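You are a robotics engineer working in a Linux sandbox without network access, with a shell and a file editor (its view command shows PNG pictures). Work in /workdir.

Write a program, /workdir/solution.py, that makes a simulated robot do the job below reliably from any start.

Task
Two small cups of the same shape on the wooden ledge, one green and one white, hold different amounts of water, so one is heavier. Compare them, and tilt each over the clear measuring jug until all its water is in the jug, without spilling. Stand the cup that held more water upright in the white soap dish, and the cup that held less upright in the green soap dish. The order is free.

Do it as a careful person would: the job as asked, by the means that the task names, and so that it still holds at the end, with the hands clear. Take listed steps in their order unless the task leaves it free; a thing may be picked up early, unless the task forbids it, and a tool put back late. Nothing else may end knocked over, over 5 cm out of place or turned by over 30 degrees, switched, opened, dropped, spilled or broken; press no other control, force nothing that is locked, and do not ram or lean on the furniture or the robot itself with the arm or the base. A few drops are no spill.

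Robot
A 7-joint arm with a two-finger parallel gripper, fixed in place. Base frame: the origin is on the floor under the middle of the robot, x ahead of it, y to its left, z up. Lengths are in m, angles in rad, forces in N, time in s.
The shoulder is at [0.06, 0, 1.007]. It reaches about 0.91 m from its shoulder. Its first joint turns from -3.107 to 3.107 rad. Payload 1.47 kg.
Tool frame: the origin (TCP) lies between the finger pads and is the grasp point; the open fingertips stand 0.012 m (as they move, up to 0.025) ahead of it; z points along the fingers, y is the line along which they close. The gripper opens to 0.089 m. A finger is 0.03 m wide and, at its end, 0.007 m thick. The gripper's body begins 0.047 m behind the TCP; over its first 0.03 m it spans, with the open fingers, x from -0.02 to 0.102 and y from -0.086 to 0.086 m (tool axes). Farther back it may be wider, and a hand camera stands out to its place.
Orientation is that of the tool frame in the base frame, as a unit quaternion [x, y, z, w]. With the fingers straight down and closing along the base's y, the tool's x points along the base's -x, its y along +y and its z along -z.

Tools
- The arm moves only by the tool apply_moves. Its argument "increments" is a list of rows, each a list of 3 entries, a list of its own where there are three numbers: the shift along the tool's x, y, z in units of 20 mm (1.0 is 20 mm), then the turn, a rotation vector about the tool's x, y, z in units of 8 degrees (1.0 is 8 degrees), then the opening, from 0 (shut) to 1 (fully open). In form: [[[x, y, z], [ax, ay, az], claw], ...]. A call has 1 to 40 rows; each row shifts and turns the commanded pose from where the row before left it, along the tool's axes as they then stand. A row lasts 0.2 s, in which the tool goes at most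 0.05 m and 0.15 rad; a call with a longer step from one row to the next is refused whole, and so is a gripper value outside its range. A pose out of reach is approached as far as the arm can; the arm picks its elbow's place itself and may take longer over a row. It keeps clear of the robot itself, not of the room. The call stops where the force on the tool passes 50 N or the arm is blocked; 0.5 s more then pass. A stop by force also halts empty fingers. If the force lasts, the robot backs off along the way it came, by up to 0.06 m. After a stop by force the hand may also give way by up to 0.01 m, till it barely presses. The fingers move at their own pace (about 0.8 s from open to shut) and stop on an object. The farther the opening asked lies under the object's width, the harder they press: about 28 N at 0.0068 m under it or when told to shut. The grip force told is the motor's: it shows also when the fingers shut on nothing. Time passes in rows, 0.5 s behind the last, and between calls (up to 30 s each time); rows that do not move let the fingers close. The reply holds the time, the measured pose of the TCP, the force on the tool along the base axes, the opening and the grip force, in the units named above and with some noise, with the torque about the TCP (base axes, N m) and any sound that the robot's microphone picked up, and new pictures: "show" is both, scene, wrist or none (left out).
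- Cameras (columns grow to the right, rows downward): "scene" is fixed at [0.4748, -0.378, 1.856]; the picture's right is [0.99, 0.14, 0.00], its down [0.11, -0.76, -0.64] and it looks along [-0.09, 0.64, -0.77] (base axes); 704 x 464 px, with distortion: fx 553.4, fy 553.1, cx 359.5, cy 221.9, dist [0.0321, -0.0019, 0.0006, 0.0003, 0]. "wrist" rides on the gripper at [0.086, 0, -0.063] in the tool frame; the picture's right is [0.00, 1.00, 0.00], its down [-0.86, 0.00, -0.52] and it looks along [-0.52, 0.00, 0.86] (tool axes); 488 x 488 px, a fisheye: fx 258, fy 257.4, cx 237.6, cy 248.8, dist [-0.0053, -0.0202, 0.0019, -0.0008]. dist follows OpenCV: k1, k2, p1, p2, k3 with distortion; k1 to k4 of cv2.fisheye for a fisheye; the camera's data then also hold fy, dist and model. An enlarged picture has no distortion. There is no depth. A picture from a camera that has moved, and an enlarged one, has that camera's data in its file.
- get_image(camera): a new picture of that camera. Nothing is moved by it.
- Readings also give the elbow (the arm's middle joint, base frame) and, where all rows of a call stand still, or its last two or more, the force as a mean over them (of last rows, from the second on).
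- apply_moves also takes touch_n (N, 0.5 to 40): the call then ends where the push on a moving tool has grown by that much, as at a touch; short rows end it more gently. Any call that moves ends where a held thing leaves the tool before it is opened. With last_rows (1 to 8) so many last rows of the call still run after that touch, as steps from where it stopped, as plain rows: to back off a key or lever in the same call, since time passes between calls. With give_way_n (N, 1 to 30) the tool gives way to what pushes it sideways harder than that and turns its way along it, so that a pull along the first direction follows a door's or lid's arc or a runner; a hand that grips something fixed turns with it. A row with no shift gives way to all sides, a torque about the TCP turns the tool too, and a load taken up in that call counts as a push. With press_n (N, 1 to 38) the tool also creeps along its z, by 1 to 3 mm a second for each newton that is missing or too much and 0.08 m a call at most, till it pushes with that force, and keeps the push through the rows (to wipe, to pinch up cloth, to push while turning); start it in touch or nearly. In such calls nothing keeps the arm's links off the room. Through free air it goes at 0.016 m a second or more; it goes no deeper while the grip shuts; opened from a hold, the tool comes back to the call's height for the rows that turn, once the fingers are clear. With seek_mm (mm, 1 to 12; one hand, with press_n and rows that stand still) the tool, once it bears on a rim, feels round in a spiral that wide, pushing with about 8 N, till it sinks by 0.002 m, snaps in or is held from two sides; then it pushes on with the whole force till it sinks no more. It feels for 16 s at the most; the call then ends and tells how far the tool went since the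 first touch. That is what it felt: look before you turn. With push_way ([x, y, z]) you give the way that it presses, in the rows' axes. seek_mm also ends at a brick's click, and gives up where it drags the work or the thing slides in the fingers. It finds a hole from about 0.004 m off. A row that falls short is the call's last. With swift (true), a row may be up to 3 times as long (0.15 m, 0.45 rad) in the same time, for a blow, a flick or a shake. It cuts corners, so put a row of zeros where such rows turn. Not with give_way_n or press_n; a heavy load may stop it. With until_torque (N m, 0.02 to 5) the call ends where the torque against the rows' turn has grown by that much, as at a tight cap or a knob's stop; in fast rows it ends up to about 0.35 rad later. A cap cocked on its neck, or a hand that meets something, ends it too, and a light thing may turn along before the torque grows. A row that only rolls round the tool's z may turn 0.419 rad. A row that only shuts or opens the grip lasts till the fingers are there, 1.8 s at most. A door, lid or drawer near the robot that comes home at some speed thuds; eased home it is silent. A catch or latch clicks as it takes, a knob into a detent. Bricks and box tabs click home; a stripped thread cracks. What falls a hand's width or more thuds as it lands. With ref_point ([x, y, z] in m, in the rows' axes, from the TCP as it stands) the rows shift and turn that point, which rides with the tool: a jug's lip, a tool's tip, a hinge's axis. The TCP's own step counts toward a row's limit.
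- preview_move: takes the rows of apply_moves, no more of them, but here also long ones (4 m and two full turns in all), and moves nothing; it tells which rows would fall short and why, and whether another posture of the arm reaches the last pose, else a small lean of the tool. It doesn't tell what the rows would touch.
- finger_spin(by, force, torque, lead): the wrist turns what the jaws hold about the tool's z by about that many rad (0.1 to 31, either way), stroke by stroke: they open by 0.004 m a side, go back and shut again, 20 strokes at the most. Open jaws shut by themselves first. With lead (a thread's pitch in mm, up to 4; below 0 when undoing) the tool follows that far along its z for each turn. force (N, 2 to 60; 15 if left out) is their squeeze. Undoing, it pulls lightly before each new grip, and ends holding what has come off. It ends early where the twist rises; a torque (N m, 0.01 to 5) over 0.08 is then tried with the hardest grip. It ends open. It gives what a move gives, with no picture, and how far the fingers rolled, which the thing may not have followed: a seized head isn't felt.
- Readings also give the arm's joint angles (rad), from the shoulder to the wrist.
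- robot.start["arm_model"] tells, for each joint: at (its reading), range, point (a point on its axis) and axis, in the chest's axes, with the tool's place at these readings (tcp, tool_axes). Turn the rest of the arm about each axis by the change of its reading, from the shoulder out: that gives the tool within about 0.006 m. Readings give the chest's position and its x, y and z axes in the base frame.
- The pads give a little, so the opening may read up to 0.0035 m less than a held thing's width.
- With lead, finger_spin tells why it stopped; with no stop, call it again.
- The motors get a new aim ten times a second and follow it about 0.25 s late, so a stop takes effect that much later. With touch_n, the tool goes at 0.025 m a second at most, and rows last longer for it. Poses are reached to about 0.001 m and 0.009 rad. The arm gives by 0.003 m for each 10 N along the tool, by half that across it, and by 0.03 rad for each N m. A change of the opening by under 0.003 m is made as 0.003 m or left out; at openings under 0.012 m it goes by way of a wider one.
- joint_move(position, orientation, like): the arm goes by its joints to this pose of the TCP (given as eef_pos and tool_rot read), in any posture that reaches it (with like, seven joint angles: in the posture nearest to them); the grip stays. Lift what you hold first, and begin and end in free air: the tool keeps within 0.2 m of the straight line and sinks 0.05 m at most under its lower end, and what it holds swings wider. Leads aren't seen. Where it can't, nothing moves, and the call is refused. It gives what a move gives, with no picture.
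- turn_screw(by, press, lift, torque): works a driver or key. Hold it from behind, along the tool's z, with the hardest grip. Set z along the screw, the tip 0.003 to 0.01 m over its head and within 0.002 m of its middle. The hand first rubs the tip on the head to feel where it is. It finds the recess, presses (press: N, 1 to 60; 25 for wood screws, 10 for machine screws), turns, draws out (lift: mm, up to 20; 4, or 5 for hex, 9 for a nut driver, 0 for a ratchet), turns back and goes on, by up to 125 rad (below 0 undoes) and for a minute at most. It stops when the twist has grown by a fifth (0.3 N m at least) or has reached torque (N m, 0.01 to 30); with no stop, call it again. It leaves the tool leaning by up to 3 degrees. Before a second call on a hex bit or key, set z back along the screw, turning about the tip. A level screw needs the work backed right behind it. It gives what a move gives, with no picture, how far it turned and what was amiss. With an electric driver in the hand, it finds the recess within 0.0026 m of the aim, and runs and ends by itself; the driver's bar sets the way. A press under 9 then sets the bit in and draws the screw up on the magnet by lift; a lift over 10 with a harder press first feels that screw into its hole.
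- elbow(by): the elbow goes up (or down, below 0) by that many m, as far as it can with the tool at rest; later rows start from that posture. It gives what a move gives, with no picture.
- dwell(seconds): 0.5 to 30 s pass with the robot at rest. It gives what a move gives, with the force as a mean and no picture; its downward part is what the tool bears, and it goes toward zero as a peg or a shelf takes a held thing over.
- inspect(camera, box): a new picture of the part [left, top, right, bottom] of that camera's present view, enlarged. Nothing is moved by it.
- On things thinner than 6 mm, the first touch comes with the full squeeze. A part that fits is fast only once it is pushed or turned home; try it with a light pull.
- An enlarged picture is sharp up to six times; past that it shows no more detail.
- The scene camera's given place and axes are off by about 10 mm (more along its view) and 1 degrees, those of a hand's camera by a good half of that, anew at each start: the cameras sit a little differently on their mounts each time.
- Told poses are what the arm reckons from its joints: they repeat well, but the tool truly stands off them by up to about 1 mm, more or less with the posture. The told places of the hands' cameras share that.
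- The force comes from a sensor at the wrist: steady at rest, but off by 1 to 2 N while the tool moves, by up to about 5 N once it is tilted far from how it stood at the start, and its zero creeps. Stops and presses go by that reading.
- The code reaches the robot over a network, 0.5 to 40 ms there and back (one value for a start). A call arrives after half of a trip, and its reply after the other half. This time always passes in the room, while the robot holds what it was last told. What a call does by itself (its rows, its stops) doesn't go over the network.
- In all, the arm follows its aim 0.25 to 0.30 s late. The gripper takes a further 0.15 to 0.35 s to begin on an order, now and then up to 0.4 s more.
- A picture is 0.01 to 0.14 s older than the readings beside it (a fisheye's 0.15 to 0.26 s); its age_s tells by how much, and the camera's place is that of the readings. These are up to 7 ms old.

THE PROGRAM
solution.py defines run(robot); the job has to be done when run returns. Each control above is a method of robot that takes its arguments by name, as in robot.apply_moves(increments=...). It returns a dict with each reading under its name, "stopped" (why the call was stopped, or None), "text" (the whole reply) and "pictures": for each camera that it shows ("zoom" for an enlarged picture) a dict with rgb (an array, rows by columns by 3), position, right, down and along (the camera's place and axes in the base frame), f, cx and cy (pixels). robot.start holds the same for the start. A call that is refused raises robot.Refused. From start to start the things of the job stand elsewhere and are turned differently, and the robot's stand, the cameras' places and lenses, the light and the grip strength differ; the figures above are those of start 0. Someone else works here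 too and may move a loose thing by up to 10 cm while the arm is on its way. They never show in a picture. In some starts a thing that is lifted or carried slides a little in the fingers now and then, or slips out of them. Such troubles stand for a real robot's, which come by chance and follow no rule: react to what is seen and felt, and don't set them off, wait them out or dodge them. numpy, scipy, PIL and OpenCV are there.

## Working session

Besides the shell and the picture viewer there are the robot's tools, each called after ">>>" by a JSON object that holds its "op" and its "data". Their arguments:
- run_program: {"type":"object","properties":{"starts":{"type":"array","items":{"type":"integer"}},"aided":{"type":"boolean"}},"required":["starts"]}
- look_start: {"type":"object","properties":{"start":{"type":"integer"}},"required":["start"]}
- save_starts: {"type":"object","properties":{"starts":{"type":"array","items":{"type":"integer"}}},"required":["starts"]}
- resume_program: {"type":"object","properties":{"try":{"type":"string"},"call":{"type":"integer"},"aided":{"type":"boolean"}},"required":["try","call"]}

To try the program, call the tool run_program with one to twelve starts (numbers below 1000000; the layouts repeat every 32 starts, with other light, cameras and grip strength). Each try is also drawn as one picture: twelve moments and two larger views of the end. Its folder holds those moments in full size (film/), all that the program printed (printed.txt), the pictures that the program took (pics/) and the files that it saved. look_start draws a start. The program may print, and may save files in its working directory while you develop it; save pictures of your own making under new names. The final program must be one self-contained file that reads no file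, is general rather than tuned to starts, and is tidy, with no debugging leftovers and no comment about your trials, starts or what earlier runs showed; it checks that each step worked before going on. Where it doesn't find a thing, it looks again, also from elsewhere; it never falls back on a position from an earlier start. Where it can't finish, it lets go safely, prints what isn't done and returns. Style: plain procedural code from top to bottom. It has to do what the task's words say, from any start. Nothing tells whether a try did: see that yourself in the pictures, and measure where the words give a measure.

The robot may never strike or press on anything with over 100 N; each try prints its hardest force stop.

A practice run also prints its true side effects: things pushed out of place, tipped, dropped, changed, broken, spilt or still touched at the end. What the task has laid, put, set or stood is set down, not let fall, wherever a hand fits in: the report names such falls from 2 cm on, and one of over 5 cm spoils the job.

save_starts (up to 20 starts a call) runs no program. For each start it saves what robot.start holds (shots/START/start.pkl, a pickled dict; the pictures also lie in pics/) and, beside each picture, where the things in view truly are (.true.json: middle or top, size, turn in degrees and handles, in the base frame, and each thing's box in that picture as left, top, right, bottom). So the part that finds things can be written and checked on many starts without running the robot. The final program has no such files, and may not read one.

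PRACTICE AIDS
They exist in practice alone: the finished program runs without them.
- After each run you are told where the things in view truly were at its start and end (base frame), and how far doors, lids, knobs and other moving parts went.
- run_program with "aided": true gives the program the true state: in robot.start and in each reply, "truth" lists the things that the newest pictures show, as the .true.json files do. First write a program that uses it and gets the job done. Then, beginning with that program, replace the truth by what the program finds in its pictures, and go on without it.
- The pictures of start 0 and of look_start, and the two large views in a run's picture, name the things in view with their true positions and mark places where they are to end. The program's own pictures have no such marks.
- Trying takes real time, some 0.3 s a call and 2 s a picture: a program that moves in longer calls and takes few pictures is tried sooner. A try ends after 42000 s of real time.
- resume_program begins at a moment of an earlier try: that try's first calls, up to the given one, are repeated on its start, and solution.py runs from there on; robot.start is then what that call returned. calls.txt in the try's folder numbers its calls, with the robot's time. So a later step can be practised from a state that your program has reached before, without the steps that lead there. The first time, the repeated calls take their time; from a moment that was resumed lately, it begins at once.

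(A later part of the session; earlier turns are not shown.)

```bash
cd /workdir && cat src/c_see.py
```

```text
# ---------------------------------------------------------------- pictures

def camera_pose(view, mount):
    """The camera's place and axes, corrected by how it sits on its mount (shift, turn)."""
    axes = np.column_stack([view["right"], view["down"], view["along"]])
    return view["position"] + axes @ mount[:3], axes @ turned(mount[3:])


def project(s, view, points):
    place, axes = camera_pose(view, s["mount"])
    seen = (points - place) @ axes
    if view.get("model") == "fisheye":
        off = np.hypot(seen[..., 0], seen[..., 1]) + 1e-9
        angle = np.minimum(np.arctan2(off, seen[..., 2]), 1.45)
        scale = angle * np.polyval([*view["dist"][::-1], 1], angle ** 2) / off
    else:
        scale = 1 / np.maximum(seen[..., 2], 1e-3)
    return seen[..., :2] * scale[..., None] * [view["f"], view.get("fy", view["f"])] + [view["cx"], view["cy"]]


def sample(image, pixels):
    """An image's values at an array of pixel positions; zero outside it."""
    flat = pixels.reshape(-1, pixels.shape[-2], 2).astype(np.float32)
    return cv2.remap(image, flat, None, cv2.INTER_LINEAR).reshape(pixels.shape[:-1] + image.shape[2:])


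def edge_fields(tones, free):
    """Two fields of edge directions, as vectors whose length levels off at 1.

    Field 1 points where the redness grows, which shows clear things against the wood.
    Field 2 has twice the angle of any edge, so that it does not matter which side is the lighter.
    """
    gx, gy = (cv2.Scharr(tones, -1, dx, 1 - dx) / 32 for dx in (1, 0))
    single = np.dstack([gx[..., 1], gy[..., 1]])
    single /= np.linalg.norm(single, axis=2, keepdims=True) + 0.02
    size = np.sqrt(np.sum(gx * gx + gy * gy, axis=2, keepdims=True))
    double = np.dstack([np.sum(gx * gx - gy * gy, axis=2), np.sum(2 * gx * gy, axis=2)])
    double /= size * (size + 0.04) + 1e-9
    return {1: single * free[..., None], 2: double * free[..., None]}


def free_part(s, view):
    """The part of a wrist picture that is neither outside the lens's circle nor hidden by the hand."""
    rows, columns = np.indices(view["rgb"].shape[:2])
    free = (np.hypot(columns - view["cx"], rows - view["cy"]) < 1.03 * view["f"]).astype(np.float32)
    place, axes = tool_pose(s)
    balls = [ball for ball in hand_balls(s["reading"]["opening"]) if ball[0] < 0.05 and ball[2] > -0.08]
    if s["held"] is not None:
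        balls.append((s["held"][0], 0, s["held"][1], CUP_R))
    for *middle, radius in balls:
        middle = place + axes @ middle
        size = view["f"] * np.arcsin(radius / np.linalg.norm(middle - camera_pose(view, s["mount"])[0]))
        cv2.circle(free, np.round(project(s, view, middle)).astype(int).tolist(), int(size) + 4, 0, -1)
    return free


def prepared(s, picture):
    """A picture with its tones (lightness, redness, greenness), its free part and its edges."""
    rgb = cv2.GaussianBlur(picture["rgb"].astype(np.float32), (0, 0), 0.8 * np.sqrt(picture["f"] / 258))
    red, green, blue = np.moveaxis(np.log(rgb + 10), 2, 0)
    tones = np.dstack([(red + green + blue) / 3, 2 * (red - blue), 2 * (2 * green - red - blue)])
    free = free_part(s, picture) if picture.get("model") == "fisheye" else np.ones_like(red)
    return dict(picture, tones=tones, free=free, edges=edge_fields(tones, free))


def look(s):
    """A wrist picture, taken once the arm has come to rest."""
    s["reading"] = s["robot"].apply_moves(increments=[[[0, 0, 0], [0, 0, 0], s["claw"]]], show="wrist")
    return prepared(s, s["reading"]["pictures"]["wrist"])


def level_grid(middle, reach, step):
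    """A square of points in a level plane, laid out as it is seen from above."""
    offsets = np.arange(-reach, reach, step)
    x, y = np.meshgrid(offsets, offsets, indexing="ij")
    return middle + np.dstack([x, y, 0 * x])


# ---------------------------------------------------------------- outlines

def ring(radius, height, count=48):
    """A level ring as short strokes, each a pair of points."""
    angles = (np.arange(count)[:, None] + [-0.05, 0.05]) * 2 * np.pi / count
    radii = radius(angles) if callable(radius) else radius
    return np.dstack([radii * np.cos(angles), radii * np.sin(angles), height + 0 * angles])


def jug_rim(angles):
    return JUG_R + (JUG_SPOUT - JUG_R) * np.exp(-(wrapped(angles - np.pi) / (20 * DEG)) ** 2)


def dish_rim(angles):
    return ((2 * np.cos(angles) / DISH_L) ** 8 + (2 * np.sin(angles) / DISH_W) ** 8) ** -0.125


def outline(name):
    """The edges by which a thing is known, in its own frame; the jug's handle lies along x."""
    if name in CUPS:
        return ring(CUP_R, CUP_H - 0.001)
    if name in DISHES:
        return ring(dish_rim, DISH_H - 0.001, 72)
    sides = [[(x, side * 0.011, JUG_H - 0.013), (x - side * 0.001, side * 0.011, JUG_H - 0.013)]
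             for x in np.linspace(JUG_R + 0.005, JUG_HANDLE - 0.012, 10) for side in (-1, 1)]
    return np.vstack([ring(jug_rim, JUG_H, 72), sides])


def placed(strokes, poses, top):
    """An outline at each of some poses (x, y, yaw) on the ledge."""
    axes = turned(poses[:, 2:] * UP)
    feet = np.column_stack([poses[:, :2], np.full(len(poses), top)])
    return np.einsum("pij,nkj->pnki", axes, strokes) + feet[:, None, None]


def across(ends, field):
    """What an edge field should hold at strokes with these ends in the picture."""
    way = ends[..., 1, :] - ends[..., 0, :]
    angle = field * np.arctan2(way[..., 0], -way[..., 1])
    return np.stack([np.cos(angle), np.sin(angle)], axis=-1)


def agreement(s, view, strokes, field=2):
    """How well a picture's edges run along outlines (up to 1), and the share of each that is in view."""
    ends = project(s, view, strokes)
    pixels = ends.mean(axis=-2)
    shown = sample(view["free"], pixels).mean(axis=-1)
    fit = np.sum(sample(view["edges"][field], pixels) * across(ends, field), axis=-1).mean(axis=-1)
    return fit / np.maximum(shown, 0.05), shown


def climb(rate, start, steps):
    """The best rated parameters near a start, found on ever finer grids."""
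    offsets = combinations(*[np.arange(-2, 3) * step if step else [0.0] for step in steps])
    for scale in (1, 0.4, 0.15):
        tried = start + scale * offsets
        start = tried[np.argmax(rate(tried))]
    return start


def rough_matches(s, view, name, middle, reach):
    """The poses at which a thing's outline best fits the picture, as seen from straight above."""
    strokes, field, step = outline(name), 1 if name == JUG else 2, 0.002
    half = int(np.abs(strokes[..., :2]).max() * 1.2 / step) + 2
    grid = level_grid(np.array([*middle[:2], s["top"]]), reach + half * step, step)
    pixels = project(s, view, grid + strokes[0, 0, 2] * UP)
    tones = cv2.GaussianBlur(sample(view["tones"], pixels), (0, 0), 0.7)
    edges = edge_fields(tones, cv2.erode(sample(view["free"], pixels), None))[field]
    yaws = np.arange(0, 1 if name in CUPS else 180 if name in DISHES else 360, 4) * DEG
    fits = []
    for yaw in yaws:
        ends = (strokes @ turned(yaw * UP).T)[..., [1, 0]] / step + half
        columns, rows = np.round(ends[:, 0]).astype(int).T
        template = np.zeros((2 * half + 1, 2 * half + 1, 2), np.float32)
        template[rows, columns] = across(ends, field)
        fits.append(cv2.matchTemplate(edges, template, cv2.TM_CCORR) / len(strokes))
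    grid, best, best_yaw = grid[half:-half, half:-half], np.max(fits, axis=0), yaws[np.argmax(fits, axis=0)]
    if s["wall"] is not None:
        best[np.abs(s["wall"] - LEDGE_DEPTH / 2 - grid @ heading(s["facing"])) > LEDGE_DEPTH / 2] = 0
    peaks = np.argwhere((best == ndimage.maximum_filter(best, 15)) & (best > 0.12))
    peaks = sorted(map(tuple, peaks), key=lambda peak: -best[peak])[:5]
    return [np.array([*grid[peak][:2], best_yaw[peak]]) for peak in peaks]


def fitted(s, view, name, pose):
    """A rough pose made exact, with its agreement (zero for the wrong colour) and the share in view."""
    strokes, field = outline(name), 1 if name == JUG else 2
    pose = climb(lambda poses: agreement(s, view, placed(strokes, poses, s["top"]), field)[0],
                 pose, (0.0012, 0.0012, 0 if name in CUPS else 4 * DEG))
    fit, shown = agreement(s, view, placed(strokes, pose[None], s["top"]), field)
    inside = project(s, view, placed(strokes * [0.93, 0.93, 1], pose[None], s["top"])[:, :, 0])
    free = sample(view["free"], inside)[0]
    greenness = sample(view["tones"], inside)[0, :, 2] @ free / max(free.sum(), 1) - s["grey"][2]
    return pose, fit[0] * (name == JUG or (greenness > 0.15) == name.startswith("green")), shown[0]
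```

```bash
cd /workdir && cat src/d_find.py
```

```text
# ---------------------------------------------------------------- the first survey

def sightings(s, view, name, middle, reach):
    """The poses near a point at which a picture shows a thing, each with its agreement, the best first."""
    tried = [fitted(s, view, name, pose) for pose in rough_matches(s, view, name, middle, reach)]
    return sorted([(pose, fit) for pose, fit, shown in tried if fit > 0.55 and shown > 0.55], key=lambda t: -t[1])


def mark(s, view, base, offsets):
    """A record of where a picture shows some points of a thing, given as offsets from its foot."""
    return view, offsets, project(s, view, base + offsets)


def gather(s, views, view):
    """Add a picture to the others, and take each cup and dish to stand where most of them show it."""
    views.append(view)
    for name in CUPS + DISHES:
        view[name] = [(pose, fit, mark(s, view, [*pose[:2], s["top"]], outline(name)[:1, 0] * UP))
                      for pose, fit in sightings(s, view, name, view["position"], 0.6)]
        groups = [[min(other[name], key=lambda seen: apart(seen[0], pose)) for other in views
                   if any(apart(seen[0], pose) < 0.04 for seen in other[name])]
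                  for one in views for pose, _, _ in one[name]]
        group = max(groups, key=lambda group: sum(fit for _, fit, _ in group), default=[])
        if len(group) > 1:
            s["things"][name], s["marks"][name] = group[-1][0], [record for _, _, record in group]


def calibrate(s):
    """Work out the camera's seat, the ledge's height and the things' places that suit all marks best."""
    names = list(s["marks"])
    usual = np.concatenate([np.zeros(6), [LEDGE_H], *[s["things"][name][:2] for name in names]])
    spread = np.array([0.005, 0.005, 0.01] + [0.6 * DEG] * 3 + [0.004] * (1 + 2 * len(names)))

    def misses(values):
        scaled = usual + spread * values
        s["mount"], s["top"] = scaled[:6], scaled[6]
        out = [values[:7]]
        for name, place in zip(names, scaled[7:].reshape(-1, 2)):
            s["things"][name] = np.array([*place, s["things"][name][2]])
            out += [np.ravel(project(s, view, foot(s, name) + offsets) - pixels) / view["f"] / 0.002
                    for view, offsets, pixels in s["marks"][name]]
        return np.concatenate(out)

    rough = optimize.least_squares(misses, np.zeros(len(usual)), loss="soft_l1").x
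    misses(optimize.least_squares(misses, rough, loss="cauchy", f_scale=2).x)


def find_wall(s, view, facings):
    """The direction in which the wall lies, from the ledge's long edges, and its distance that way."""
    middle, depths, widths = row_middle(s), np.arange(-0.25, 0.2, 0.001), np.arange(-0.3, 0.3, 0.005)
    steps = []
    for facing in facings:
        grid = middle + depths[:, None, None] * heading(facing) + widths[:, None] * heading(facing + 90 * DEG)
        pixels = project(s, view, grid)
        slopes = ndimage.gaussian_filter1d(sample(view["tones"], pixels) @ [-1, 1, 0], 2, axis=0, order=1)
        steps.append(np.median(slopes * sample(view["free"], pixels), axis=1))
    best = np.argmax(np.max(steps, axis=1))
    back_edge = depths[np.argmax(steps[best] * (depths > 0.02))]
    return facings[best], middle @ heading(facings[best]) + back_edge + LEDGE_SLIT


def find_tall(s, views):
    """Thin cylinders over the spots of the ledge above which no picture shows anything but pale stuff."""
    ahead, left = heading(s["facing"]), leftwards(s)
    depths = s["wall"] - np.arange(0.005, LEDGE_DEPTH, 0.005)
    widths = row_middle(s) @ left + np.arange(-0.5, 0.5, 0.005)
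    grid = depths[:, None, None] * ahead + widths[:, None] * left + s["top"] * UP
    columns = grid + np.arange(0, 0.2, 0.003)[:, None, None, None] * UP
    redness = np.max([sample((view["tones"][..., 1] - s["grey"][1]) * view["free"], project(s, view, columns))
                      for view in views], axis=(0, 1))
    pale = ndimage.binary_opening(redness < 0.6 * np.median(redness), iterations=3)
    pale &= apart(grid, foot(s, JUG)) > JUG_HANDLE
    return [(x, y, 0.028, SURVEY_H, 0) for x, y, _ in grid[pale & ~ndimage.binary_erosion(pale)]]


def survey(s):
    """Turn the camera up and find the things, the wall and whatever else stands tall on the ledge."""
    views, first = [], prepared(s, s["reading"]["pictures"]["wrist"])
    tones = first["tones"][first["free"] > 0]
    s["grey"] = np.median(tones[tones[:, 0] > np.percentile(tones[:, 0], 80)], axis=0)
    gather(s, views, first)

    start = tool_pose(s)
    for share in (1, 0.5, 0, -0.5):
        here, yaw = tool_pose(s), share * bearing(s, start[0])
        there = np.array([*s["shoulder"][:2], start[0][2]]) + 0.35 * heading(yaw), tool_axes(yaw, 65 * DEG)
        halfway = (here[0] + there[0]) / 2, here[1] @ turned(-s["reading"]["joint angles"][6] / 2 * UP)
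        follow(s, straight(here, halfway, 0.02, False) + straight(halfway, there, 0.02, False))
        gather(s, views, look(s))
        if s["things"]:
            break
    else:
        return False
    s["facing"], s["wall"] = find_wall(s, views[-1], bearing(s, row_middle(s)) + np.arange(-80, 80, 1.5) * DEG)

    for aside in (0, 0.05, -0.05):
        for side in (0, 1, -1, 0):
            place = row_middle(s) + (aside + 0.15 * side) * leftwards(s)
            place = off_wall(s, place + SURVEY_H * UP, LEDGE_DEPTH - 0.01)
            travel(s, place, tool_axes(s["facing"] + 40 * side * DEG, (50 if side else 75) * DEG))
            gather(s, views, look(s))
            calibrate(s)
            if not side:
                s["facing"], s["wall"] = find_wall(s, views[-1], s["facing"] + np.arange(-15, 15, 0.25) * DEG)
        jugs = sightings(s, views[-1], JUG, views[-1]["position"], 0.15)
        if jugs and len(s["things"]) == len(CUPS + DISHES):
            s["things"][JUG] = jugs[0][0]
            s["middle"], s["tall"] = row_middle(s), find_tall(s, views)
            if find(s, JUG):
                return True
    return False


# ---------------------------------------------------------------- finding things again

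def still_there(s, view, name):
    """Whether a picture shows a thing, or the part of it that can be in view, where it was last found."""
    _, fit, shown = fitted(s, view, name, s["things"][name])
    return fit > (0.68 if name in DISHES else 0.55) and shown > 0.04


def jug_gone(s, view):
    """Whether a picture that has the jug's noted place in view, from the side, lacks its silhouette there."""
    points = foot(s, JUG) + np.vstack([ring(JUG_R, JUG_H), ring(JUG_R - JUG_TAPER * JUG_H, 0.002)])[:, 0]
    corners = cv2.convexHull(project(s, view, points).astype(np.float32), clockwise=True, returnPoints=False)
    hull = points[corners.ravel()]
    sides = [np.linspace(one, other, int(np.linalg.norm(other - one) / 0.008) + 2)
             for one, other in zip(hull, np.roll(hull, -1, axis=0))]
    strokes = np.vstack([np.stack([side[:-1], side[1:]], axis=1) for side in sides])
    shifts = combinations([-0.003, 0, 0.003], [-0.003, 0, 0.003], [0])[:, None, None]
    fits, shown = np.mean([agreement(s, view, strokes + shifts, field) for field in (1, 2)], axis=0)
    return fits.max() < 0.3 and shown.min() > 0.15


def lookout(s, name, point):
    """A pose high over the ledge from which a thing at a point is seen past the fingers and what they hold."""
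    left = leftwards(s)
    if s["held"] is None:
        yaw, pitch, back = s["facing"], 65 * DEG, 0.07
    else:
        yaw = s["facing"] + np.copysign(65 * DEG, (foot(s, name) - s["middle"]) @ left)
        pitch, back = s["held"][2], 0.14 if name == JUG else 0.19
    place = point - back * heading(yaw) + SURVEY_H * UP
    aside = (place - s["middle"]) @ left
    return off_wall(s, place + (np.clip(aside, -0.2, 0.2) - aside) * left, 0.12), tool_axes(yaw, pitch)


def find(s, name):
    """Look for a thing from above, from further places if need be; a new place counts once it is seen twice."""
    rise(s)
    noted = foot(s, name)
    for aside in (0, -0.09, 0.09, -0.18, 0.18):
        point = noted + aside * leftwards(s)
        for _ in range(3):
            travel(s, *lookout(s, name, point))
            seen = sightings(s, look(s), name, noted, 0.2 if name in CUPS else 0.125)
            if not seen:
                break
            pose = seen[0][0]
            if apart(pose, point) < MOVED:
                s["things"][name] = pose
                if apart(pose, noted) > MOVED:
                    s["marks"].pop(name, None)
                return True
            point = np.array([*pose[:2], s["top"]])
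    print(f"The {name} was not found.")
    return False


# ---------------------------------------------------------------- looking into a cup

def close_up(s, view, rim):
    """An enlarged picture of what lies round a cup's rim."""
    pixels = project(s, view, rim + ring(1.5 * CUP_R, 0)[:, 0]).clip(0, np.array(view["free"].shape[::-1]) - 1)
    box = np.concatenate([pixels.min(axis=0), pixels.max(axis=0)]).astype(int).tolist()
    return prepared(s, s["robot"].inspect(camera="wrist", box=box)["pictures"]["zoom"])


def inner_radius(depth):
    return CUP_FLOOR_R + (CUP_MOUTH_R - CUP_FLOOR_R) * depth / CUP_DEPTH


def fit_cup(s, view, rim, most_tilt=0.0, water=0.0):
    """The middle of a cup's rim, its axes (tilted about the fingers' line at most) and how well the rim fits."""
    axes = turned(tool_angles(s, tool_pose(s)[1])[0] * UP)
    lip = np.vstack([ring(CUP_R, -0.001, 32), ring((CUP_R + CUP_MOUTH_R) / 2, 0, 32), ring(CUP_MOUTH_R, -0.001, 32)])
    whole = np.vstack([lip, ring(CUP_FLOOR_R, -CUP_DEPTH)])

    def rate(tried, strokes=whole):
        tilts = axes @ turned(tried[:, 3:] * [0, 1, 0])
        lines = np.einsum("pij,nkj->pnki", tilts, strokes, optimize=True)
        if water and strokes is whole:
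            surfaces = ring(inner_radius(water), 0) + (water - CUP_DEPTH) * tilts[:, None, None, :, 2]
            lines = np.hstack([lines, surfaces])
        return agreement(s, view, lines + (rim + tried[:, :3] @ axes.T)[:, None, None])[0]

    tried = combinations(np.linspace(-0.009, 0.009, 31), np.linspace(-0.0048, 0.0048, 17),
                         np.linspace(-0.015, 0.009, 17), [0.0])
    tried = tried[np.argmax(rate(tried, lip))] + combinations(
        np.linspace(-0.003, 0.003, 13), [-0.0006, 0, 0.0006], np.linspace(-0.0045, 0.0045, 7),
        np.arange(-most_tilt, most_tilt + 0.01, 1.5 * DEG))
    best = climb(rate, tried[np.argmax(rate(tried))], (0.0002, 0.0002, 0.0005, min(most_tilt, 0.5 * DEG)))
    return rim + axes @ best[:3], axes @ turned([0, best[3], 0]), rate(best[None], lip)[0]


def water_depth(s, view, rim, axes):
    """The height over a cup's floor of the clearest line round its inner wall; None if there is none."""
    depths = np.arange(-0.003, CUP_DEPTH - 0.005, 0.0005)
    wall = rim + np.array([ring(inner_radius(depth), depth - CUP_DEPTH, 128)[:, 0] for depth in depths]) @ axes.T
    slopes = ndimage.gaussian_filter(sample(view["tones"], project(s, view, wall)), (2, 3, 0), order=(1, 0, 0),
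                                     mode=("nearest", "wrap", "nearest"))
    lines = np.median(np.linalg.norm(slopes, axis=2), axis=1)
    return depths[np.argmax(lines)] if lines.max() > 2.5 * np.median(lines) else None
```

```bash
cd /workdir && cat src/e_job.py; cat dev/wrap.py dev/inject.py dev/edit.py dev/sum.py dev/j1.py
```

```text
# ---------------------------------------------------------------- the steps of the job

def slide_jug(s, shift):
    """Pinch the jug's rim, clear of spout and handle, and slide the jug on the ledge; tell whether it went."""
    if not find(s, JUG):
        return False
    before = foot(s, JUG)
    if any(apart(before + shift, foot(s, name)) < min(JUG_R + CUP_R, apart(before, foot(s, name)))
           for name in CUPS + DISHES):
        return False
    grips = [(side, s["facing"] + side * angle * DEG) for side in (-1, 1) for angle in (90, 105, 120, 135)]
    side, outwards = min(grips, key=lambda grip: abs(np.cos(grip[1] - s["things"][JUG][2])))
    yaw = outwards - side * 90 * DEG
    place = before + (JUG_R - 0.003) * heading(outwards) + (JUG_H + 0.002) * UP
    high = off_wall(s, place + (CARRY_H - JUG_H) * UP, WALL_ROOM), tool_axes(yaw, 52 * DEG)
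    axes = turned(np.cross(UP, heading(outwards)) * JUG_TAPER) @ high[1]
    s["claw"] = AJAR
    if travel(s, *high) and not jug_gone(s, look(s)) and go(s, place, axes, 0.005, touch_n=4):
        set_claw(s, 0.0)
        go(s, place + shift, axes, 0.004, touch_n=8)
        set_claw(s, AJAR)
        go(s, tool_pose(s)[0] + 0.04 * UP, axes, 0.005)
    go(s, off_wall(s, np.array([*tool_pose(s)[0][:2], high[0][2]]), WALL_ROOM), high[1], 0.01)
    s["claw"] = OPEN
    find(s, JUG)
    s["slid"] += foot(s, JUG) - before
    return apart(foot(s, JUG), before) > MOVED


def make_room(s, cup):
    """Slide the jug along the wall, a little at a time, while it leaves the hand no room at a dish or the cup."""
    for name in DISHES + (cup,):
        for _ in range(3):
            offset = (foot(s, JUG) - foot(s, name)) @ leftwards(s)
            tight = abs(offset) < 0.18 and freest_yaw(s, foot(s, name), PITCH, OPEN, cup)[1] < SPARE
            if not (tight and slide_jug(s, np.copysign(0.035, offset) * leftwards(s))):
                break


def look_into(s, cup, view):
    """Measure the exact place of the cup under the hand and the depth of its water."""
    rim = foot(s, cup) + CUP_H * UP
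    view = close_up(s, view, rim)
    rim, upright, fit = fit_cup(s, view, rim)
    if fit < 0.35:
        return False
    s["things"][cup][:2] = rim[:2]
    s["water"][cup] = water_depth(s, view, rim, upright)
    if cup in s["marks"]:
        s["marks"][cup].append(mark(s, view, rim - CUP_H * UP, ring(CUP_R, CUP_H, 4)[:, 0]))
        calibrate(s)
    return True


def hover_over(s, cup):
    """Bring the open hand just over a cup, watching that it and the jug stay in place, and look into it."""
    confirmed = False
    for _ in range(5):
        rise(s)
        s["wall"] = max(s["wall"], foot(s, cup) @ heading(s["facing"]) + CUP_R)
        make_room(s, cup)
        s["claw"], base, jug = OPEN, foot(s, cup), foot(s, JUG)
        yaw, room = freest_yaw(s, base, PITCH, OPEN, cup)
        axes = tool_axes(yaw, PITCH)
        if (room > 0 and travel(s, off_wall(s, base + CARRY_H * UP, WALL_ROOM), axes)
                and (confirmed or not jug_gone(s, look(s))) and go(s, base + HOVER_H * UP, axes, 0.005, touch_n=5)):
            view = look(s)
            if (confirmed or not jug_gone(s, view)) and still_there(s, view, cup) and look_into(s, cup, view):
                return True
        if not (find(s, cup) and find(s, JUG)):
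            return False
        confirmed = apart(jug, foot(s, JUG)) < MOVED and apart(base, foot(s, cup)) < MOVED
    return False


def compare(s):
    """Look into both cups; give them in the order less water, more water, or None if that stays unclear."""
    for _ in range(3):
        if not all(hover_over(s, cup) for cup in CUPS):
            return None
        depths = [s["water"][cup] for cup in CUPS]
        if None not in depths and abs(depths[0] - depths[1]) > 0.001:
            print(", ".join(f"{cup}: {1000 * s['water'][cup]:.0f} mm of water" for cup in CUPS))
            return sorted(CUPS, key=s["water"].get)
    return None


def holding(s, cup):
    """Whether the cup is still between the fingers; if not, it is to be looked for under the hand."""
    if s["held"] is not None and s["reading"]["opening"] < SHUT * SPAN + 0.004:
        s["held"], s["laden"] = None, False
        s["things"][cup][:2] = tool_pose(s)[0][:2]
        print(f"The {cup} is no longer in the fingers.")
    return s["held"] is not None


def check_grip(s, cup):
    """Measure how the held cup sits in the fingers; give the wrist picture and the depth of the water."""
    view, (place, axes) = look(s), tool_pose(s)
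    rim = place + axes @ [s["held"][0], 0, s["held"][1]]
    near = close_up(s, view, rim)
    rim, cup_axes, fit = fit_cup(s, near, rim, 24 * DEG, s["water"][cup])
    if fit < 0.3:
        return view, None
    (x, _, z), up = axes.T @ (rim - place), axes.T @ cup_axes[:, 2]
    s["held"] = np.array([x, z, np.arctan2(-up[2], up[0])])
    return view, water_depth(s, near, rim, cup_axes)


def pick_up(s, cup):
    """Take a cup by its sides and lift it to the carrying height."""
    if np.linalg.norm(foot(s, cup) + HOVER_H * UP - tool_pose(s)[0]) > 0.008 and not hover_over(s, cup):
        return False
    base, axes = foot(s, cup), tool_pose(s)[1]
    place = base + GRASP_H * UP
    if not (go(s, base + HOVER_H * UP, axes) and go(s, place, axes, 0.005, touch_n=4)
            and still_there(s, look(s), cup)):
        return False
    s["marks"].pop(cup, None)
    set_claw(s, SHUT)
    if abs(s["reading"]["opening"] - 2 * CUP_R) > 0.008:
        set_claw(s, OPEN)
        return False
    x, _, z = axes.T @ UP * (CUP_H - GRASP_H)
    s["held"], s["laden"] = np.array([x, z, PITCH]), cup not in s["poured"]
    if go(s, off_wall(s, place + 0.008 * UP, CUP_R + 0.014), axes, 0.004):
        go(s, off_wall(s, base + CARRY_H * UP, WALL_ROOM), axes, 0.01)
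    if holding(s, cup):
        check_grip(s, cup)
    return holding(s, cup)


def pour(s, cup):
    """Tilt the held cup over the jug, in one brisk turn about its lip, till it is seen to be empty."""
    tilts, confirmed = np.linspace(0, 108, 19) * DEG, False
    for _ in range(4):
        rise(s)
        plan, room = freest_pour(s, cup)
        arrived = room > 0 and travel(s, *pouring_poses(s, plan, tilts)[0])
        if not holding(s, cup):
            return False
        if not arrived:
            continue
        view, _ = check_grip(s, cup)
        if not (confirmed or still_there(s, view, JUG)):
            before = foot(s, JUG)
            if not (find(s, JUG) and holding(s, cup)):
                return False
            confirmed = apart(before, foot(s, JUG)) < MOVED
            continue
        poses = pouring_poses(s, plan, tilts)
        tipped = go(s, *poses[0]) and follow(s, poses + [poses[-1]] * 12)
        reached = np.argmax([np.sum(axes * tool_pose(s)[1]) for _, axes in poses])
        follow(s, poses[reached::-1])
        if tipped:
            s["water"][cup], s["laden"] = 0.0, False
        if not holding(s, cup):
            return False
        depth = check_grip(s, cup)[1]
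        if tipped and (depth is None or depth < 0.003):
            s["poured"].add(cup)
            return True
    return False


def set_down(s, cup, spot):
    """Lower the held cup onto a spot just under it, and let go if it is felt to stand there."""
    place, axes = holding_pose(s, spot + CUP_H * UP, tool_angles(s, tool_pose(s)[1])[0])
    if go(s, place + 0.028 * UP, axes, 0.005, touch_n=5):
        go(s, place - 0.012 * UP, axes, 0.003, touch_n=3)
    if not (holding(s, cup) and s["reading"]["stopped"] and tool_pose(s)[0][2] < place[2] + 0.008):
        return False
    set_claw(s, LOOSE)
    s["held"], s["laden"] = None, False
    s["things"][cup][:2] = spot[:2]
    rise(s)
    return True


def carry_over(s, cup, spot):
    """Bring the held cup, upright, a little way over a spot."""
    rise(s)
    yaw, room = freest_yaw(s, spot, s["held"][2], LOOSE, cup)
    place, axes = holding_pose(s, spot + (CUP_H + 0.05) * UP, yaw)
    high = off_wall(s, np.array([*place[:2], s["top"] + CARRY_H]), WALL_ROOM)
    return room > 0 and travel(s, high, axes) and go(s, place, axes, 0.005, touch_n=5)


def put_in(s, cup, dish):
    """Stand the held cup in the middle of a dish."""
    confirmed = False
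    for _ in range(3):
        spot = foot(s, dish) + DISH_FLOOR * UP
        if holding(s, cup) and carry_over(s, cup, spot) and holding(s, cup):
            view, _ = check_grip(s, cup)
            if (confirmed or still_there(s, view, dish)) and set_down(s, cup, spot):
                return True
        if not (holding(s, cup) and find(s, dish)):
            return False
        find(s, JUG)
        confirmed = apart(spot, foot(s, dish)) < MOVED
    return False


def put_aside(s, cup):
    """If a cup is still held, stand it on a free spot of the ledge."""
    line = off_wall(s, s["middle"] + LEDGE_DEPTH * heading(s["facing"]), 0.6 * LEDGE_DEPTH)
    spots = [np.array([*line[:2], s["top"]]) + aside * leftwards(s) for aside in np.arange(-0.2, 0.21, 0.02)]
    others = np.array([foot(s, name) for name in s["things"] if name != cup])
    for spot in sorted(spots, key=lambda spot: -apart(spot, others).min())[:5]:
        if holding(s, cup) and carry_over(s, cup, spot) and holding(s, cup):
            check_grip(s, cup)
            set_down(s, cup, spot)
    rise(s)


def stands_in(s, cup, dish):
    """Whether a cup that has just been found stands within the floor of a dish."""
    if not (still_there(s, look(s), dish) or find(s, dish)):
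        return False
    offset = turned(-s["things"][dish][2] * UP) @ (foot(s, cup) - foot(s, dish))
    return abs(offset[0]) < DISH_L / 2 - CUP_R and abs(offset[1]) < DISH_W / 2 - CUP_R + 0.003


def serve(s, cup, dish):
    """Empty a cup into the jug and stand it in a dish, taking it up anew where a step fails."""
    for _ in range(4):
        if s["held"] is not None:
            return False
        if pick_up(s, cup) and (cup in s["poured"] or pour(s, cup)):
            put_in(s, cup, dish)
        put_aside(s, cup)
        if holding(s, cup):
            print(f"There is no safe place to let go of the {cup}.")
            return False
        if not find(s, cup):
            return False
        if cup in s["poured"] and stands_in(s, cup, dish):
            return True
    return False


def run(robot):
    start = robot.start
    s = dict(
        robot=robot,
        reading=start,      # the robot's latest reply
        claw=OPEN,          # the opening that is asked for
        shoulder=np.add(start["chest position"], start["arm_model"]["point"][0]),
        mount=np.zeros(6),  # how the wrist camera sits off its told place (shift, turn)
        marks={},           # where pictures showed each thing that has not moved since
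        grey=None,          # the tones of something colourless
        top=LEDGE_H,        # the height of the ledge
        facing=0.0,         # the direction in which the wall lies
        wall=None,          # the wall's distance in that direction
        middle=None,        # the middle of the row of things
        things={},          # x, y and yaw of each thing of the job
        tall=[],            # cylinders round other tall things
        slid=np.zeros(3),   # how far the hand has slid the jug
        held=None,          # the held cup's rim (x, z in the tool) and the pitch that has it upright
        laden=False,        # whether water is being carried
        water={},           # the depth of water in each cup
        poured=set())       # the cups that are emptied
    if not survey(s):
        print("Nothing is done: the cups, the dishes and the jug were not all found.")
        return
    order = compare(s)
    if order is None:
        rise(s)
        print("Nothing is done: the water in the cups could not be compared.")
        return
    goals = dict(zip(order, ("green dish", "white dish")))
    for cup in CUPS[::-1]:
        serve(s, cup, goals[cup])
    if np.linalg.norm(s["slid"]) > 0.043:
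        slide_jug(s, s["slid"] * [1, 1, 0] * (0.02 / np.linalg.norm(s["slid"]) - 1))
    if np.linalg.norm(s["slid"]) > 0.05:
        print("Not done: the jug was slid aside and is not back in its place.")
    for cup in CUPS:
        if cup not in s["poured"]:
            print(f"Not done: the {cup} is neither emptied into the jug nor in the {goals[cup]}.")
        elif find(s, cup) and (stands_in(s, cup, goals[cup]) or serve(s, cup, goals[cup])):
            print(f"The {cup} is emptied into the jug and stands in the {goals[cup]}.")
        else:
            print(f"Not done: the {cup} is emptied, but does not stand in the {goals[cup]}.")


# ======== development only
import pickle, sys, traceback, time as _time
_LOG=[]; _OUT=open('out.txt','w',buffering=1); _D=[0]
np.set_printoptions(precision=3,suppress=True,linewidth=200)
def _p(*a): print('  '*_D[0],*a,file=_OUT)
def _short(v):
    if isinstance(v,dict): return '{}'
    if isinstance(v,(tuple,list)): return '('+','.join(_short(x) for x in v[:6])+')'
    if isinstance(v,np.ndarray): return '' if v.ndim>1 else str(v)
    if isinstance(v,float): return '%.4g'%v
    return str(v)
def _trace(name,enter=True):
    f=globals()[name]
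    def g(s,*a,**k):
        if enter: _p('>',name,_short(a),'t',s['reading']['time'])
        _D[0]+=1
        try: r=f(s,*a,**k)
        finally: _D[0]-=1
        extra=''
        if name=='check_grip' and s['held'] is not None:
            extra='held %s %.1f'%((s['held'][:2]*1000).round(1),s['held'][2]/DEG)
            for t in s['reading'].get('truth',[]):
                if t['name']=='candle cup' and np.linalg.norm(t['centre']-tool_pose(s)[0])<0.06: extra+=' TRUE tilt %s pitch %.1f %s'%(t['tilt'],tool_angles(s,tool_pose(s)[1])[1]/DEG,(tool_pose(s)[1].T@(t['centre']-tool_pose(s)[0])*1000).round(1))
        if name in('survey','hover_over'): extra='mount %s top %.4f wall %.3f facing %.1f'%((s['mount']*1000).round(1),s['top'],s['wall'],s['facing']/DEG)
        if name=='find': extra=_short(a)+_short(s['things'][a[0]])
        if name=='set_claw': extra=str([s['reading'][k] for k in('opening','grip_force','contact_force')])
        if name=='still_there': extra=_short(fitted(s,*a,s['things'][a[1]]))
        if name=='freest_yaw': extra='yaw %.0f room %.4f'%((r[0]-s['facing'])/DEG,r[1])
        if name=='freest_pour': extra='way %.0f room %.4f'%((r[0][0]-s['facing'])/DEG,r[1])
        _p('<',name,'' if enter else _short(a),_short(r),extra); return r
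    globals()[name]=g
for _n in 'survey slide_jug hover_over pick_up pour set_down put_in stands_in serve'.split(): _trace(_n)
for _n in 'find jug_gone set_claw check_grip still_there fit_cup water_depth freest_yaw freest_pour'.split(): _trace(_n,False)
_follow=follow
def follow(s,path,**o):
    ok=_follow(s,path,**o); r=s['reading']
    if not ok: _p('SHORT',r['time'],((tool_pose(s)[0]-path[-1][0])*1000).round(1),(r['stopped'] or '')[:90],r['opening'],r['contact_force'],'' if r['stopped'] else r['joint angles'])
    if 'sound' in r['text']: _p('SOUND',[l for l in r['text'].splitlines() if 'sound' in l])
    return ok
def _posture(name):
    f=globals()[name]
    def g(s,*a):
        r=s['reading']; f(s,*a)
        if s['reading'] is not r: _p(name.upper(),r['joint angles'],'->',s['reading']['joint angles'],s['reading']['stopped'],'laden'*s['laden'])
    globals()[name]=g
_posture('unwind'); _posture('raise_elbow')
_prepared=prepared
def prepared(s,picture):
    st={k:(dict((a,np.copy(b)) for a,b in v.items()) if k=='things' else dict(v) if k=='water' else v) for k,v in s.items() if k not in('robot','marks','reading')}
    st['reading']={k:v for k,v in s['reading'].items() if k!='pictures'}
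    _LOG.append(([f.name for f in traceback.extract_stack()[-7:-1] if f.name!='g'],st,picture)); return _prepared(s,picture)
_run=run
def run(robot):
    try: _run(robot)
    except Exception: traceback.print_exc(file=_OUT); print('CRASH',traceback.format_exc()[-600:])
    pickle.dump(_LOG,open('log.pkl','wb')); _p('cpu',_time.process_time())

# ---- development: falsify the noted places, as if things had been moved
_rng=np.random.default_rng(0); _done={}
def _falsify(s,name,clear):
    key=(name,tuple(clear))
    if key in _done: return
    _done[key]=1
    for _ in range(500):
        d=_rng.uniform(0.01,0.1)*heading(_rng.uniform(0,6.283)); p=foot(s,name)+d
        r={JUG:0.065}.get(name,0.055 if name in DISHES else 0.035)
        depth=s['wall']-p@heading(s['facing'])
        if not r+0.005<depth<0.2-r*0.8: continue
        ok=all(apart(p,np.array(t))>r+0.04 for t in s['tall'])
        for n in clear: ok&=apart(p,foot(s,n))>r+{JUG:0.08}.get(n,0.055 if n in DISHES else 0.035)
        if ok:
            s['things'][name]=s['things'][name]+d; _p('INJECT',name,d); return
_pour=pour
def pour(s,cup):
    _falsify(s,JUG,[n for n in s['things'] if n not in(cup,JUG)]); return _pour(s,cup)
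_put_in=put_in
def put_in(s,cup,dish):
    _falsify(s,dish,[n for n in s['things'] if n not in(cup,dish)]); return _put_in(s,cup,dish)
_hover=hover_over
def hover_over(s,cup):
    if cup not in _done:
        _done[cup]=1; _falsify(s,cup,[n for n in s['things'] if n!=cup])
    return _hover(s,cup)
_run2=run
def run(robot):
    global _rng; _rng=np.random.default_rng(int(robot.start['pictures']['wrist']['rgb'].sum())); _run2(robot)
def sub(f,a,b):
    t=open(f).read(); assert t.count(a)==1,(f,a,t.count(a)); open(f,'w').write(t.replace(a,b))
def block(f,a,b,new):
    t=open(f).read(); i=t.index(a); j=t.index(b,i+1) if b else len(t); open(f,'w').write(t[:i]+new+t[j:])
A,B,C,D,E,W,I='src/a_head.py','src/b_move.py','src/c_see.py','src/d_find.py','src/e_job.py','dev/wrap.py','dev/inject.py'
import sys,glob,re
for run in sorted(glob.glob('/workdir/runs/%s_*'%sys.argv[1]),key=lambda r:int(re.search(r'start(\d+)',r)[1])):
    try: L=open(run+'/out.txt').read().splitlines()
    except Exception as e: print(run,e); continue
    st={}; gp=[]; held=[]; odd=[]; fc=[]; td=[]; un=0; wd=[]
    for i,l in enumerate(L):
        l=l.strip()
        m=re.match(r'< still_there \(\{\},\w+ (\w+)\) (\w+) \(.*\],([-\d.e]+),([-\d.e]+)\)',l)
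        if m:
            if m[2]=='True': st.setdefault(m[1],[]).append(float(m[3]))
            else: odd.append(l)
        elif ' room ' in l: gp.append(float(l.split()[-1]))
        elif 'jug_gone' in l: odd+=[l]*('True' in l)
        elif 'slide_jug' in l: odd.append(l)
        elif l.startswith('< check_grip'):
            if 'held' in l: held.append(l.split('held')[1].split('TRUE')[0].split(']')[1].strip()[:-2])
            wd.append(re.search(r'\(\{\},([^)]*)\)',l)[1])
        elif l.startswith('< fit_cup'): fc.append(float(l.split(',')[-1].strip(') ')))
        elif l.startswith('SHORT') and 'set_down' in L[i-1] and 'set_claw' in L[i+1]: td.append(l.split(']')[0].split()[-1])
        elif l.startswith('RAISE') and 'None' in l: un+=1
        elif l.startswith(('UNWIND','RAISE')): odd.append(l)
        elif l.startswith(('SHORT','SOUND','Trace','File','INJECT')) or 'Error' in l or (l.startswith('<') and ' False' in l[:20]): odd.append(l[:170])
    print(run.split('/')[-1],'fits',{k:round(min(v),2) for k,v in st.items()},'rim',min(fc or [0]),'room',min(gp or [9]),'pitch',' '.join(held),'depth',' '.join(w if w=='None' else '%.0f'%(float(w)*1000) for w in wd),'touch',*td,'unw',un)
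    for o in odd[:int(sys.argv[2]) if len(sys.argv)>2 else 6]: print('     ',o)
import pickle,glob,json,sys
for f in sorted(glob.glob('/workdir/src/[a-d]_*.py')): exec(open(f).read())
np.set_printoptions(precision=3,suppress=True,linewidth=220)
MOVED={11:(0.451,0.262,38),14:(0.563,0.264,135)}
def truths(k):
    T=json.load(open(f'/workdir/shots/{k%32}/pics/000_scene.true.json'))
    T=T if isinstance(T,list) else T.get('things',T)
    t=[t for t in T if 'jug' in t['name']][0]
    key=[x for x in t if 'turn' in x or 'yaw' in x][0]
    out=[(*t['centre'][:2],t[key])]+([MOVED[k]] if k in MOVED else [])
    return [np.array([x-0.014*np.cos(a*DEG),y-0.014*np.sin(a*DEG),a*DEG]) for x,y,a in out]
def entries(pat):
    for run in sorted(glob.glob('/workdir/runs/%s_start*'%pat),key=lambda r:int(r.split('start')[-1])):
        k=int(run.split('start')[-1])
        yield k,run,pickle.load(open(run+'/log.pkl','rb'))
if __name__=='__main__':
  for k,run,L in entries('01[34]'):
    T=truths(k); out=[]
    for i,(stack,s,pic) in enumerate(L):
        if 'find' not in stack: continue
        s['marks']={}
        v=prepared(s,pic)
        got=sightings(s,v,JUG,v['position'],0.13)
        if got:
            p,fit=got[0]; t=min(T,key=lambda t:apart(t,p))
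            out.append('%d%s:%.2f/%.0f/%.0f'%(i,'H' if s['held'] is not None else '',fit,apart(t,p)*1000,wrapped(p[2]-t[2])/DEG))
    print(k,*out)
```

```bash
cd /workdir && cat src/*.py > solution.py; python3 dev/sum.py 021 14; sed -n 1,70p runs/021_start47/out.txt | cut -c1-200
```

```text
021_start34 fits {'cup': 0.75, 'jug': 0.7, 'dish': 0.8} rim 0.5736 room 0.0179 pitch 44 44 44 45 45 45 45 45 45 44 44 44 depth 16 16 16 0 -0 -0 30 30 30 -1 -0 -1 touch 14.2 14.5 unw 11
      INJECT green cup [0.026 0.032 0.   ]
      < still_there ({},green cup) False ([0.533 0.111 0.   ],-0,1.0)
      INJECT white cup [-0.014  0.011  0.   ]
      < still_there ({},white cup) False ([0.289 0.268 0.   ],0.1791,1.0)
      INJECT clear jug [0.018 0.    0.   ]
      < still_there ({},clear jug) False ([0.428 0.187 0.604],0.1328,0.41168478)
      INJECT green dish [-0.011  0.004  0.   ]
      < still_there ({},green dish) False ([0.243 0.461 1.745],0.651,0.09749349)
      INJECT clear jug [0.012 0.015 0.   ]
      < still_there ({},clear jug) False ([0.421 0.2   0.67 ],0.1416,0.36956522)
      INJECT white dish [0.048 0.015 0.   ]
      < still_there ({},white dish) False ([0.647 0.059 0.785],0.5165,0.2777778)
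      UNWIND [2.47, 0.401, -2.466, 2.173, 0.422, 0.518, -0.223] -> [2.128, 0.0, -1.312, 0.597, -0.026, 1.756, 0.009] None
021_start37 fits {'cup': 0.63, 'jug': 0.81, 'dish': 0.82} rim 0.5882 room 0.0079 pitch 44 44 44 45 45 45 45 45 45 45 45 45 depth 16 15 16 -0 0 -0 22 22 22 -1 None None touch 11.8 11.6 unw 4
      INJECT green cup [-0.04   0.055  0.   ]
      < still_there ({},green cup) False ([ 0.374 -0.325  0.   ],0,1.0)
      INJECT white cup [-0.01   0.018  0.   ]
      < still_there ({},white cup) False ([ 0.646 -0.154  0.   ],0.07511,1.0)
      INJECT clear jug [-0.054  0.029  0.   ]
      < still_there ({},clear jug) False ([ 0.446 -0.233  2.751],0.05647,0.34774116)
      SHORT 157.6 [-8.4  4.6 -1.5]  0.0559 [-0.3, 0.2, -0.8] [-2.791, -0.742, 2.115, 0.354, -0.208, 2.197, 1.286]
      SHORT 158.4 [-7.9  2.9 -1.9]  0.0559 [-0.2, 0.3, -1.0] [-2.782, -0.737, 2.112, 0.374, -0.208, 2.187, 1.29]
      INJECT green dish [-0.016 -0.017  0.   ]
      < still_there ({},green dish) False ([ 0.628 -0.03   2.244],0.5236,0.22222222)
      INJECT clear jug [0.009 0.006 0.   ]
      < still_there ({},clear jug) False ([ 0.511 -0.257  2.712],0.1407,0.39130434)
      INJECT white dish [-0.043 -0.033  0.   ]
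      < still_there ({},white dish) False ([ 0.243 -0.468  1.955],0.08107,0.29166666)
021_start44 fits {'cup': 0.75, 'jug': 0.69, 'dish': 0.81} rim 0.6566 room 0.0157 pitch 45 45 45 45 45 45 46 46 46 45 45 45 depth 14 12 13 -1 -0 -0 26 25 25 -2 -1 0 touch 11.3 11.2 unw 2
      INJECT green cup [-0.027  0.069  0.   ]
      < still_there ({},green cup) False ([ 0.172 -0.474  0.   ],0,1.0)
      INJECT white cup [-0.043  0.003  0.   ]
      < still_there ({},white cup) False ([ 0.413 -0.35   0.   ],0.0062,1.0)
      INJECT clear jug [0.028 0.02  0.   ]
      < still_there ({},clear jug) False ([ 0.323 -0.398  2.667],0.1392,0.3522843)
      INJECT green dish [-0.053 -0.009  0.   ]
      < still_there ({},green dish) False ([ 0.444 -0.219  2.416],0.2515,0.19818793)
      INJECT clear jug [ 0.029 -0.004  0.   ]
      < still_there ({},clear jug) False ([ 0.323 -0.423  2.74 ],0.1091,0.35586149)
      SHORT 275.1 [28.  -4.6 -0.5]  0.0584 [0.2, -0.5, -1.5] [1.166, -0.777, -1.724, 0.414, -0.108, 2.173, -1.215]
      INJECT white dish [0.001 0.044 0.   ]
      < still_there ({},white dish) False ([ 0.141 -0.594  2.105],0.02807,0.28225368)
021_start46 fits {'cup': 0.74, 'jug': 0.79, 'dish': 0.78} rim 0.5985 room 0.0134 pitch 44 44 44 45 45 45 45 45 45 45 45 45 depth 14 14 14 -0 -0 -0 26 26 26 -0 0 -0 touch 11.4 11.6 unw 1
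      INJECT green cup [-0.031  0.027  0.   ]
      < still_there ({},green cup) False ([0.528 0.174 0.   ],0,1.0)
      INJECT white cup [-0.064 -0.059  0.   ]
      < still_there ({},white cup) False ([0.341 0.358 0.   ],0.03164,1.0)
      INJECT clear jug [-0.051 -0.012  0.   ]
      < still_there ({},clear jug) False ([0.454 0.28  2.356],0.03222,0.3152174)
      SHORT 151.5 [-12.2  -2.2  -1.9]  0.058 [-0.2, -0.1, -0.3] [2.777, -0.808, -1.651, 0.424, -0.166, 2.124, -1.164]
      SHORT 152.2 [-12.2  -2.1  -1.8]  0.058 [-0.7, 0.2, -0.4] [2.796, -0.812, -1.662, 0.398, -0.169, 2.135, -1.164]
      INJECT green dish [ 0.019 -0.034  0.   ]
      < still_there ({},green dish) False ([0.321 0.493 0.887],0.1743,0.2638889)
      INJECT clear jug [ 0.086 -0.04   0.   ]
      < still_there ({},clear jug) False ([0.585 0.249 2.485],0.1202,0.35469386)
      INJECT white dish [-0.003 -0.013  0.   ]
      < still_there ({},white dish) False ([0.692 0.109 0.185],0.4542,0.30685765)
021_start47 fits {'cup': 0.55} rim 0.6234 room 0.0097 pitch  depth  touch unw 0
      INJECT green cup [-0.036 -0.033  0.   ]
      < still_there ({},green cup) False ([0.627 0.241 0.   ],0,1.0)
      INJECT white cup [-0.082 -0.041  0.   ]
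      < still_there ({},white cup) False ([0.385 0.453 0.   ],0.1554,1.0)
      < still_there ({},white cup) False ([0.463 0.496 0.   ],0.3968,0.8958333)
      < pick_up  False
      < still_there ({},white cup) False ([0.464 0.495 0.   ],0.5266,1.0)
      < still_there ({},white cup) False ([0.465 0.495 0.   ],0.5042,1.0)
      < still_there ({},white cup) False ([0.467 0.496 0.   ],0.3972,0.88671875)
      < pick_up  False
      < still_there ({},white cup) False ([0.464 0.495 0.   ],0.5311,1.0)
      < still_there ({},white cup) False ([0.465 0.495 0.   ],0.548,1.0)
      < still_there ({},white cup) False ([0.463 0.496 0.   ],0.3787,0.8949382)
      < pick_up  False
 > survey () t 0.0
   < find (clear jug) True (clear jug)[0.502 0.336 0.82 ]
 < survey  True mount [  5.   -1.4  16.7   2.7 -10.6   2. ] top 0.9315 wall 0.711 facing 45.1
 INJECT green cup [-0.036 -0.033  0.   ]
 > hover_over (green cup) t 45.2
   < freest_yaw ([0.628 0.244 0.932],0.7854,0.86,green cup) (1.223,0.0385) yaw 25 room 0.0385
   < freest_yaw ([0.628 0.244 0.932],0.7854,0.86,green cup) (1.223,0.0385) yaw 25 room 0.0385
   < jug_gone ({}) False 
   < jug_gone ({}) False 
   < still_there ({},green cup) False ([0.627 0.241 0.   ],0,1.0)
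   < find (green cup) True (green cup)[0.663 0.277 0.   ]
   < find (clear jug) True (clear jug)[0.502 0.336 0.82 ]
   < freest_yaw ([0.663 0.277 0.932],0.7854,0.86,green cup) (0.9609,0.02153) yaw 10 room 0.0215
   < freest_yaw ([0.663 0.277 0.932],0.7854,0.86,green cup) (0.9609,0.02153) yaw 10 room 0.0215
   < jug_gone ({}) False 
   < jug_gone ({}) False 
   < still_there ({},green cup) True ([0.663 0.277 0.   ],0.7207,1.0)
   < fit_cup ({},[0.663 0.277 0.985]) ([0.664 0.276 0.982],,0.7281) 
   < water_depth ({},[0.664 0.276 0.982],) 0.024 
 < hover_over  True mount [  5.   -1.4  16.7   2.7 -10.6   2. ] top 0.9315 wall 0.711 facing 45.1
 INJECT white cup [-0.082 -0.041  0.   ]
 > hover_over (white cup) t 80.0
   < freest_yaw ([0.384 0.455 0.932],0.7854,0.86,white cup) (0.5246,0.04781) yaw -15 room 0.0478
   < freest_yaw ([0.384 0.455 0.932],0.7854,0.86,white cup) (0.5246,0.04781) yaw -15 room 0.0478
   < jug_gone ({}) False 
   < jug_gone ({}) False 
   < still_there ({},white cup) False ([0.385 0.453 0.   ],0.1554,1.0)
   < find (white cup) True (white cup)[0.463 0.495 0.   ]
   < find (clear jug) True (clear jug)[0.502 0.336 0.82 ]
   < freest_yaw ([0.463 0.495 0.932],0.7854,0.86,white cup) (0.9609,0.01026) yaw 10 room 0.0103
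   < freest_yaw ([0.463 0.495 0.932],0.7854,0.86,white cup) (0.9609,0.01026) yaw 10 room 0.0103
   < jug_gone ({}) False 
   < jug_gone ({}) False 
   < still_there ({},white cup) True ([0.465 0.495 0.   ],0.5532,1.0)
   < fit_cup ({},[0.463 0.495 0.985]) ([0.465 0.495 0.982],,0.6234) 
   < water_depth ({},[0.465 0.495 0.982],) 0.016 
 < hover_over  True mount [  5.   -1.4  16.7   2.7 -10.6   2. ] top 0.9315 wall 0.711 facing 45.1
 > serve (white cup,green dish) t 118.4
   > pick_up (white cup) t 118.4
     < still_there ({},white cup) False ([0.463 0.496 0.   ],0.3968,0.8958333)
   < pick_up  False 
   < find (white cup) True (white cup)[0.463 0.495 0.   ]
   > pick_up (white cup) t 132.0
     > hover_over (white cup) t 132.0
       < freest_yaw ([0.463 0.495 0.932],0.7854,0.86,white cup) (0.9609,0.01001) yaw 10 room 0.0100
       < freest_yaw ([0.463 0.495 0.932],0.7854,0.86,white cup) (0.9609,0.01001) yaw 10 room 0.0100
       < jug_gone ({}) False 
       < jug_gone ({}) False 
       < still_there ({},white cup) False ([0.464 0.495 0.   ],0.5266,1.0)
       < find (white cup) True (white cup)[0.464 0.495 0.   ]
       < find (clear jug) True (clear jug)[0.501 0.336 0.81 ]
       < freest_yaw ([0.464 0.495 0.932],0.7854,0.86,white cup) (0.9609,0.01001) yaw 10 room 0.0100
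       < freest_yaw ([0.464 0.495 0.932],0.7854,0.86,white cup) (0.9609,0.01001) yaw 10 room 0.0100
       < still_there ({},white cup) False ([0.465 0.495 0.   ],0.5042,1.0)
       < find (white cup) True (white cup)[0.463 0.495 0.   ]
       < find (clear jug) True (clear jug)[0.502 0.336 0.82 ]
       < freest_yaw ([0.463 0.495 0.932],0.7854,0.86,white cup) (0.9609,0.01005) yaw 10 room 0.0100
       < freest_yaw ([0.463 0.495 0.932],0.7854,0.86,white cup) (0.9609,0.01005) yaw 10 room 0.0100
       < still_there ({},white cup) True ([0.465 0.495 0.   ],0.5672,1.0)
       < fit_cup ({},[0.463 0.495 0.985]) ([0.464 0.495 0.982],,0.6299) 
       < water_depth ({},[0.464 0.495 0.982],) 0.0165 
     < hover_over  True mount [  5.   -1.4  16.7   2.7 -10.6   2. ] top 0.9315 wall 0.711 facing 45.1
     < still_there ({},white cup) False ([0.467 0.496 0.   ],0.3972,0.88671875)
   < pick_up  False 
   < find (white cup) True (white cup)[0.463 0.495 0.   ]
   > pick_up (white cup) t 195.8
     > hover_over (white cup) t 195.8
       < freest_yaw ([0.463 0.495 0.932],0.7854,0.86,white cup) (0.9609,0.009738) yaw 10 room 0.0097
       < freest_yaw ([0.463 0.495 0.932],0.7854,0.86,white cup) (0.9609,0.009738) yaw 10 room 0.0097
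       < jug_gone ({}) False 
```

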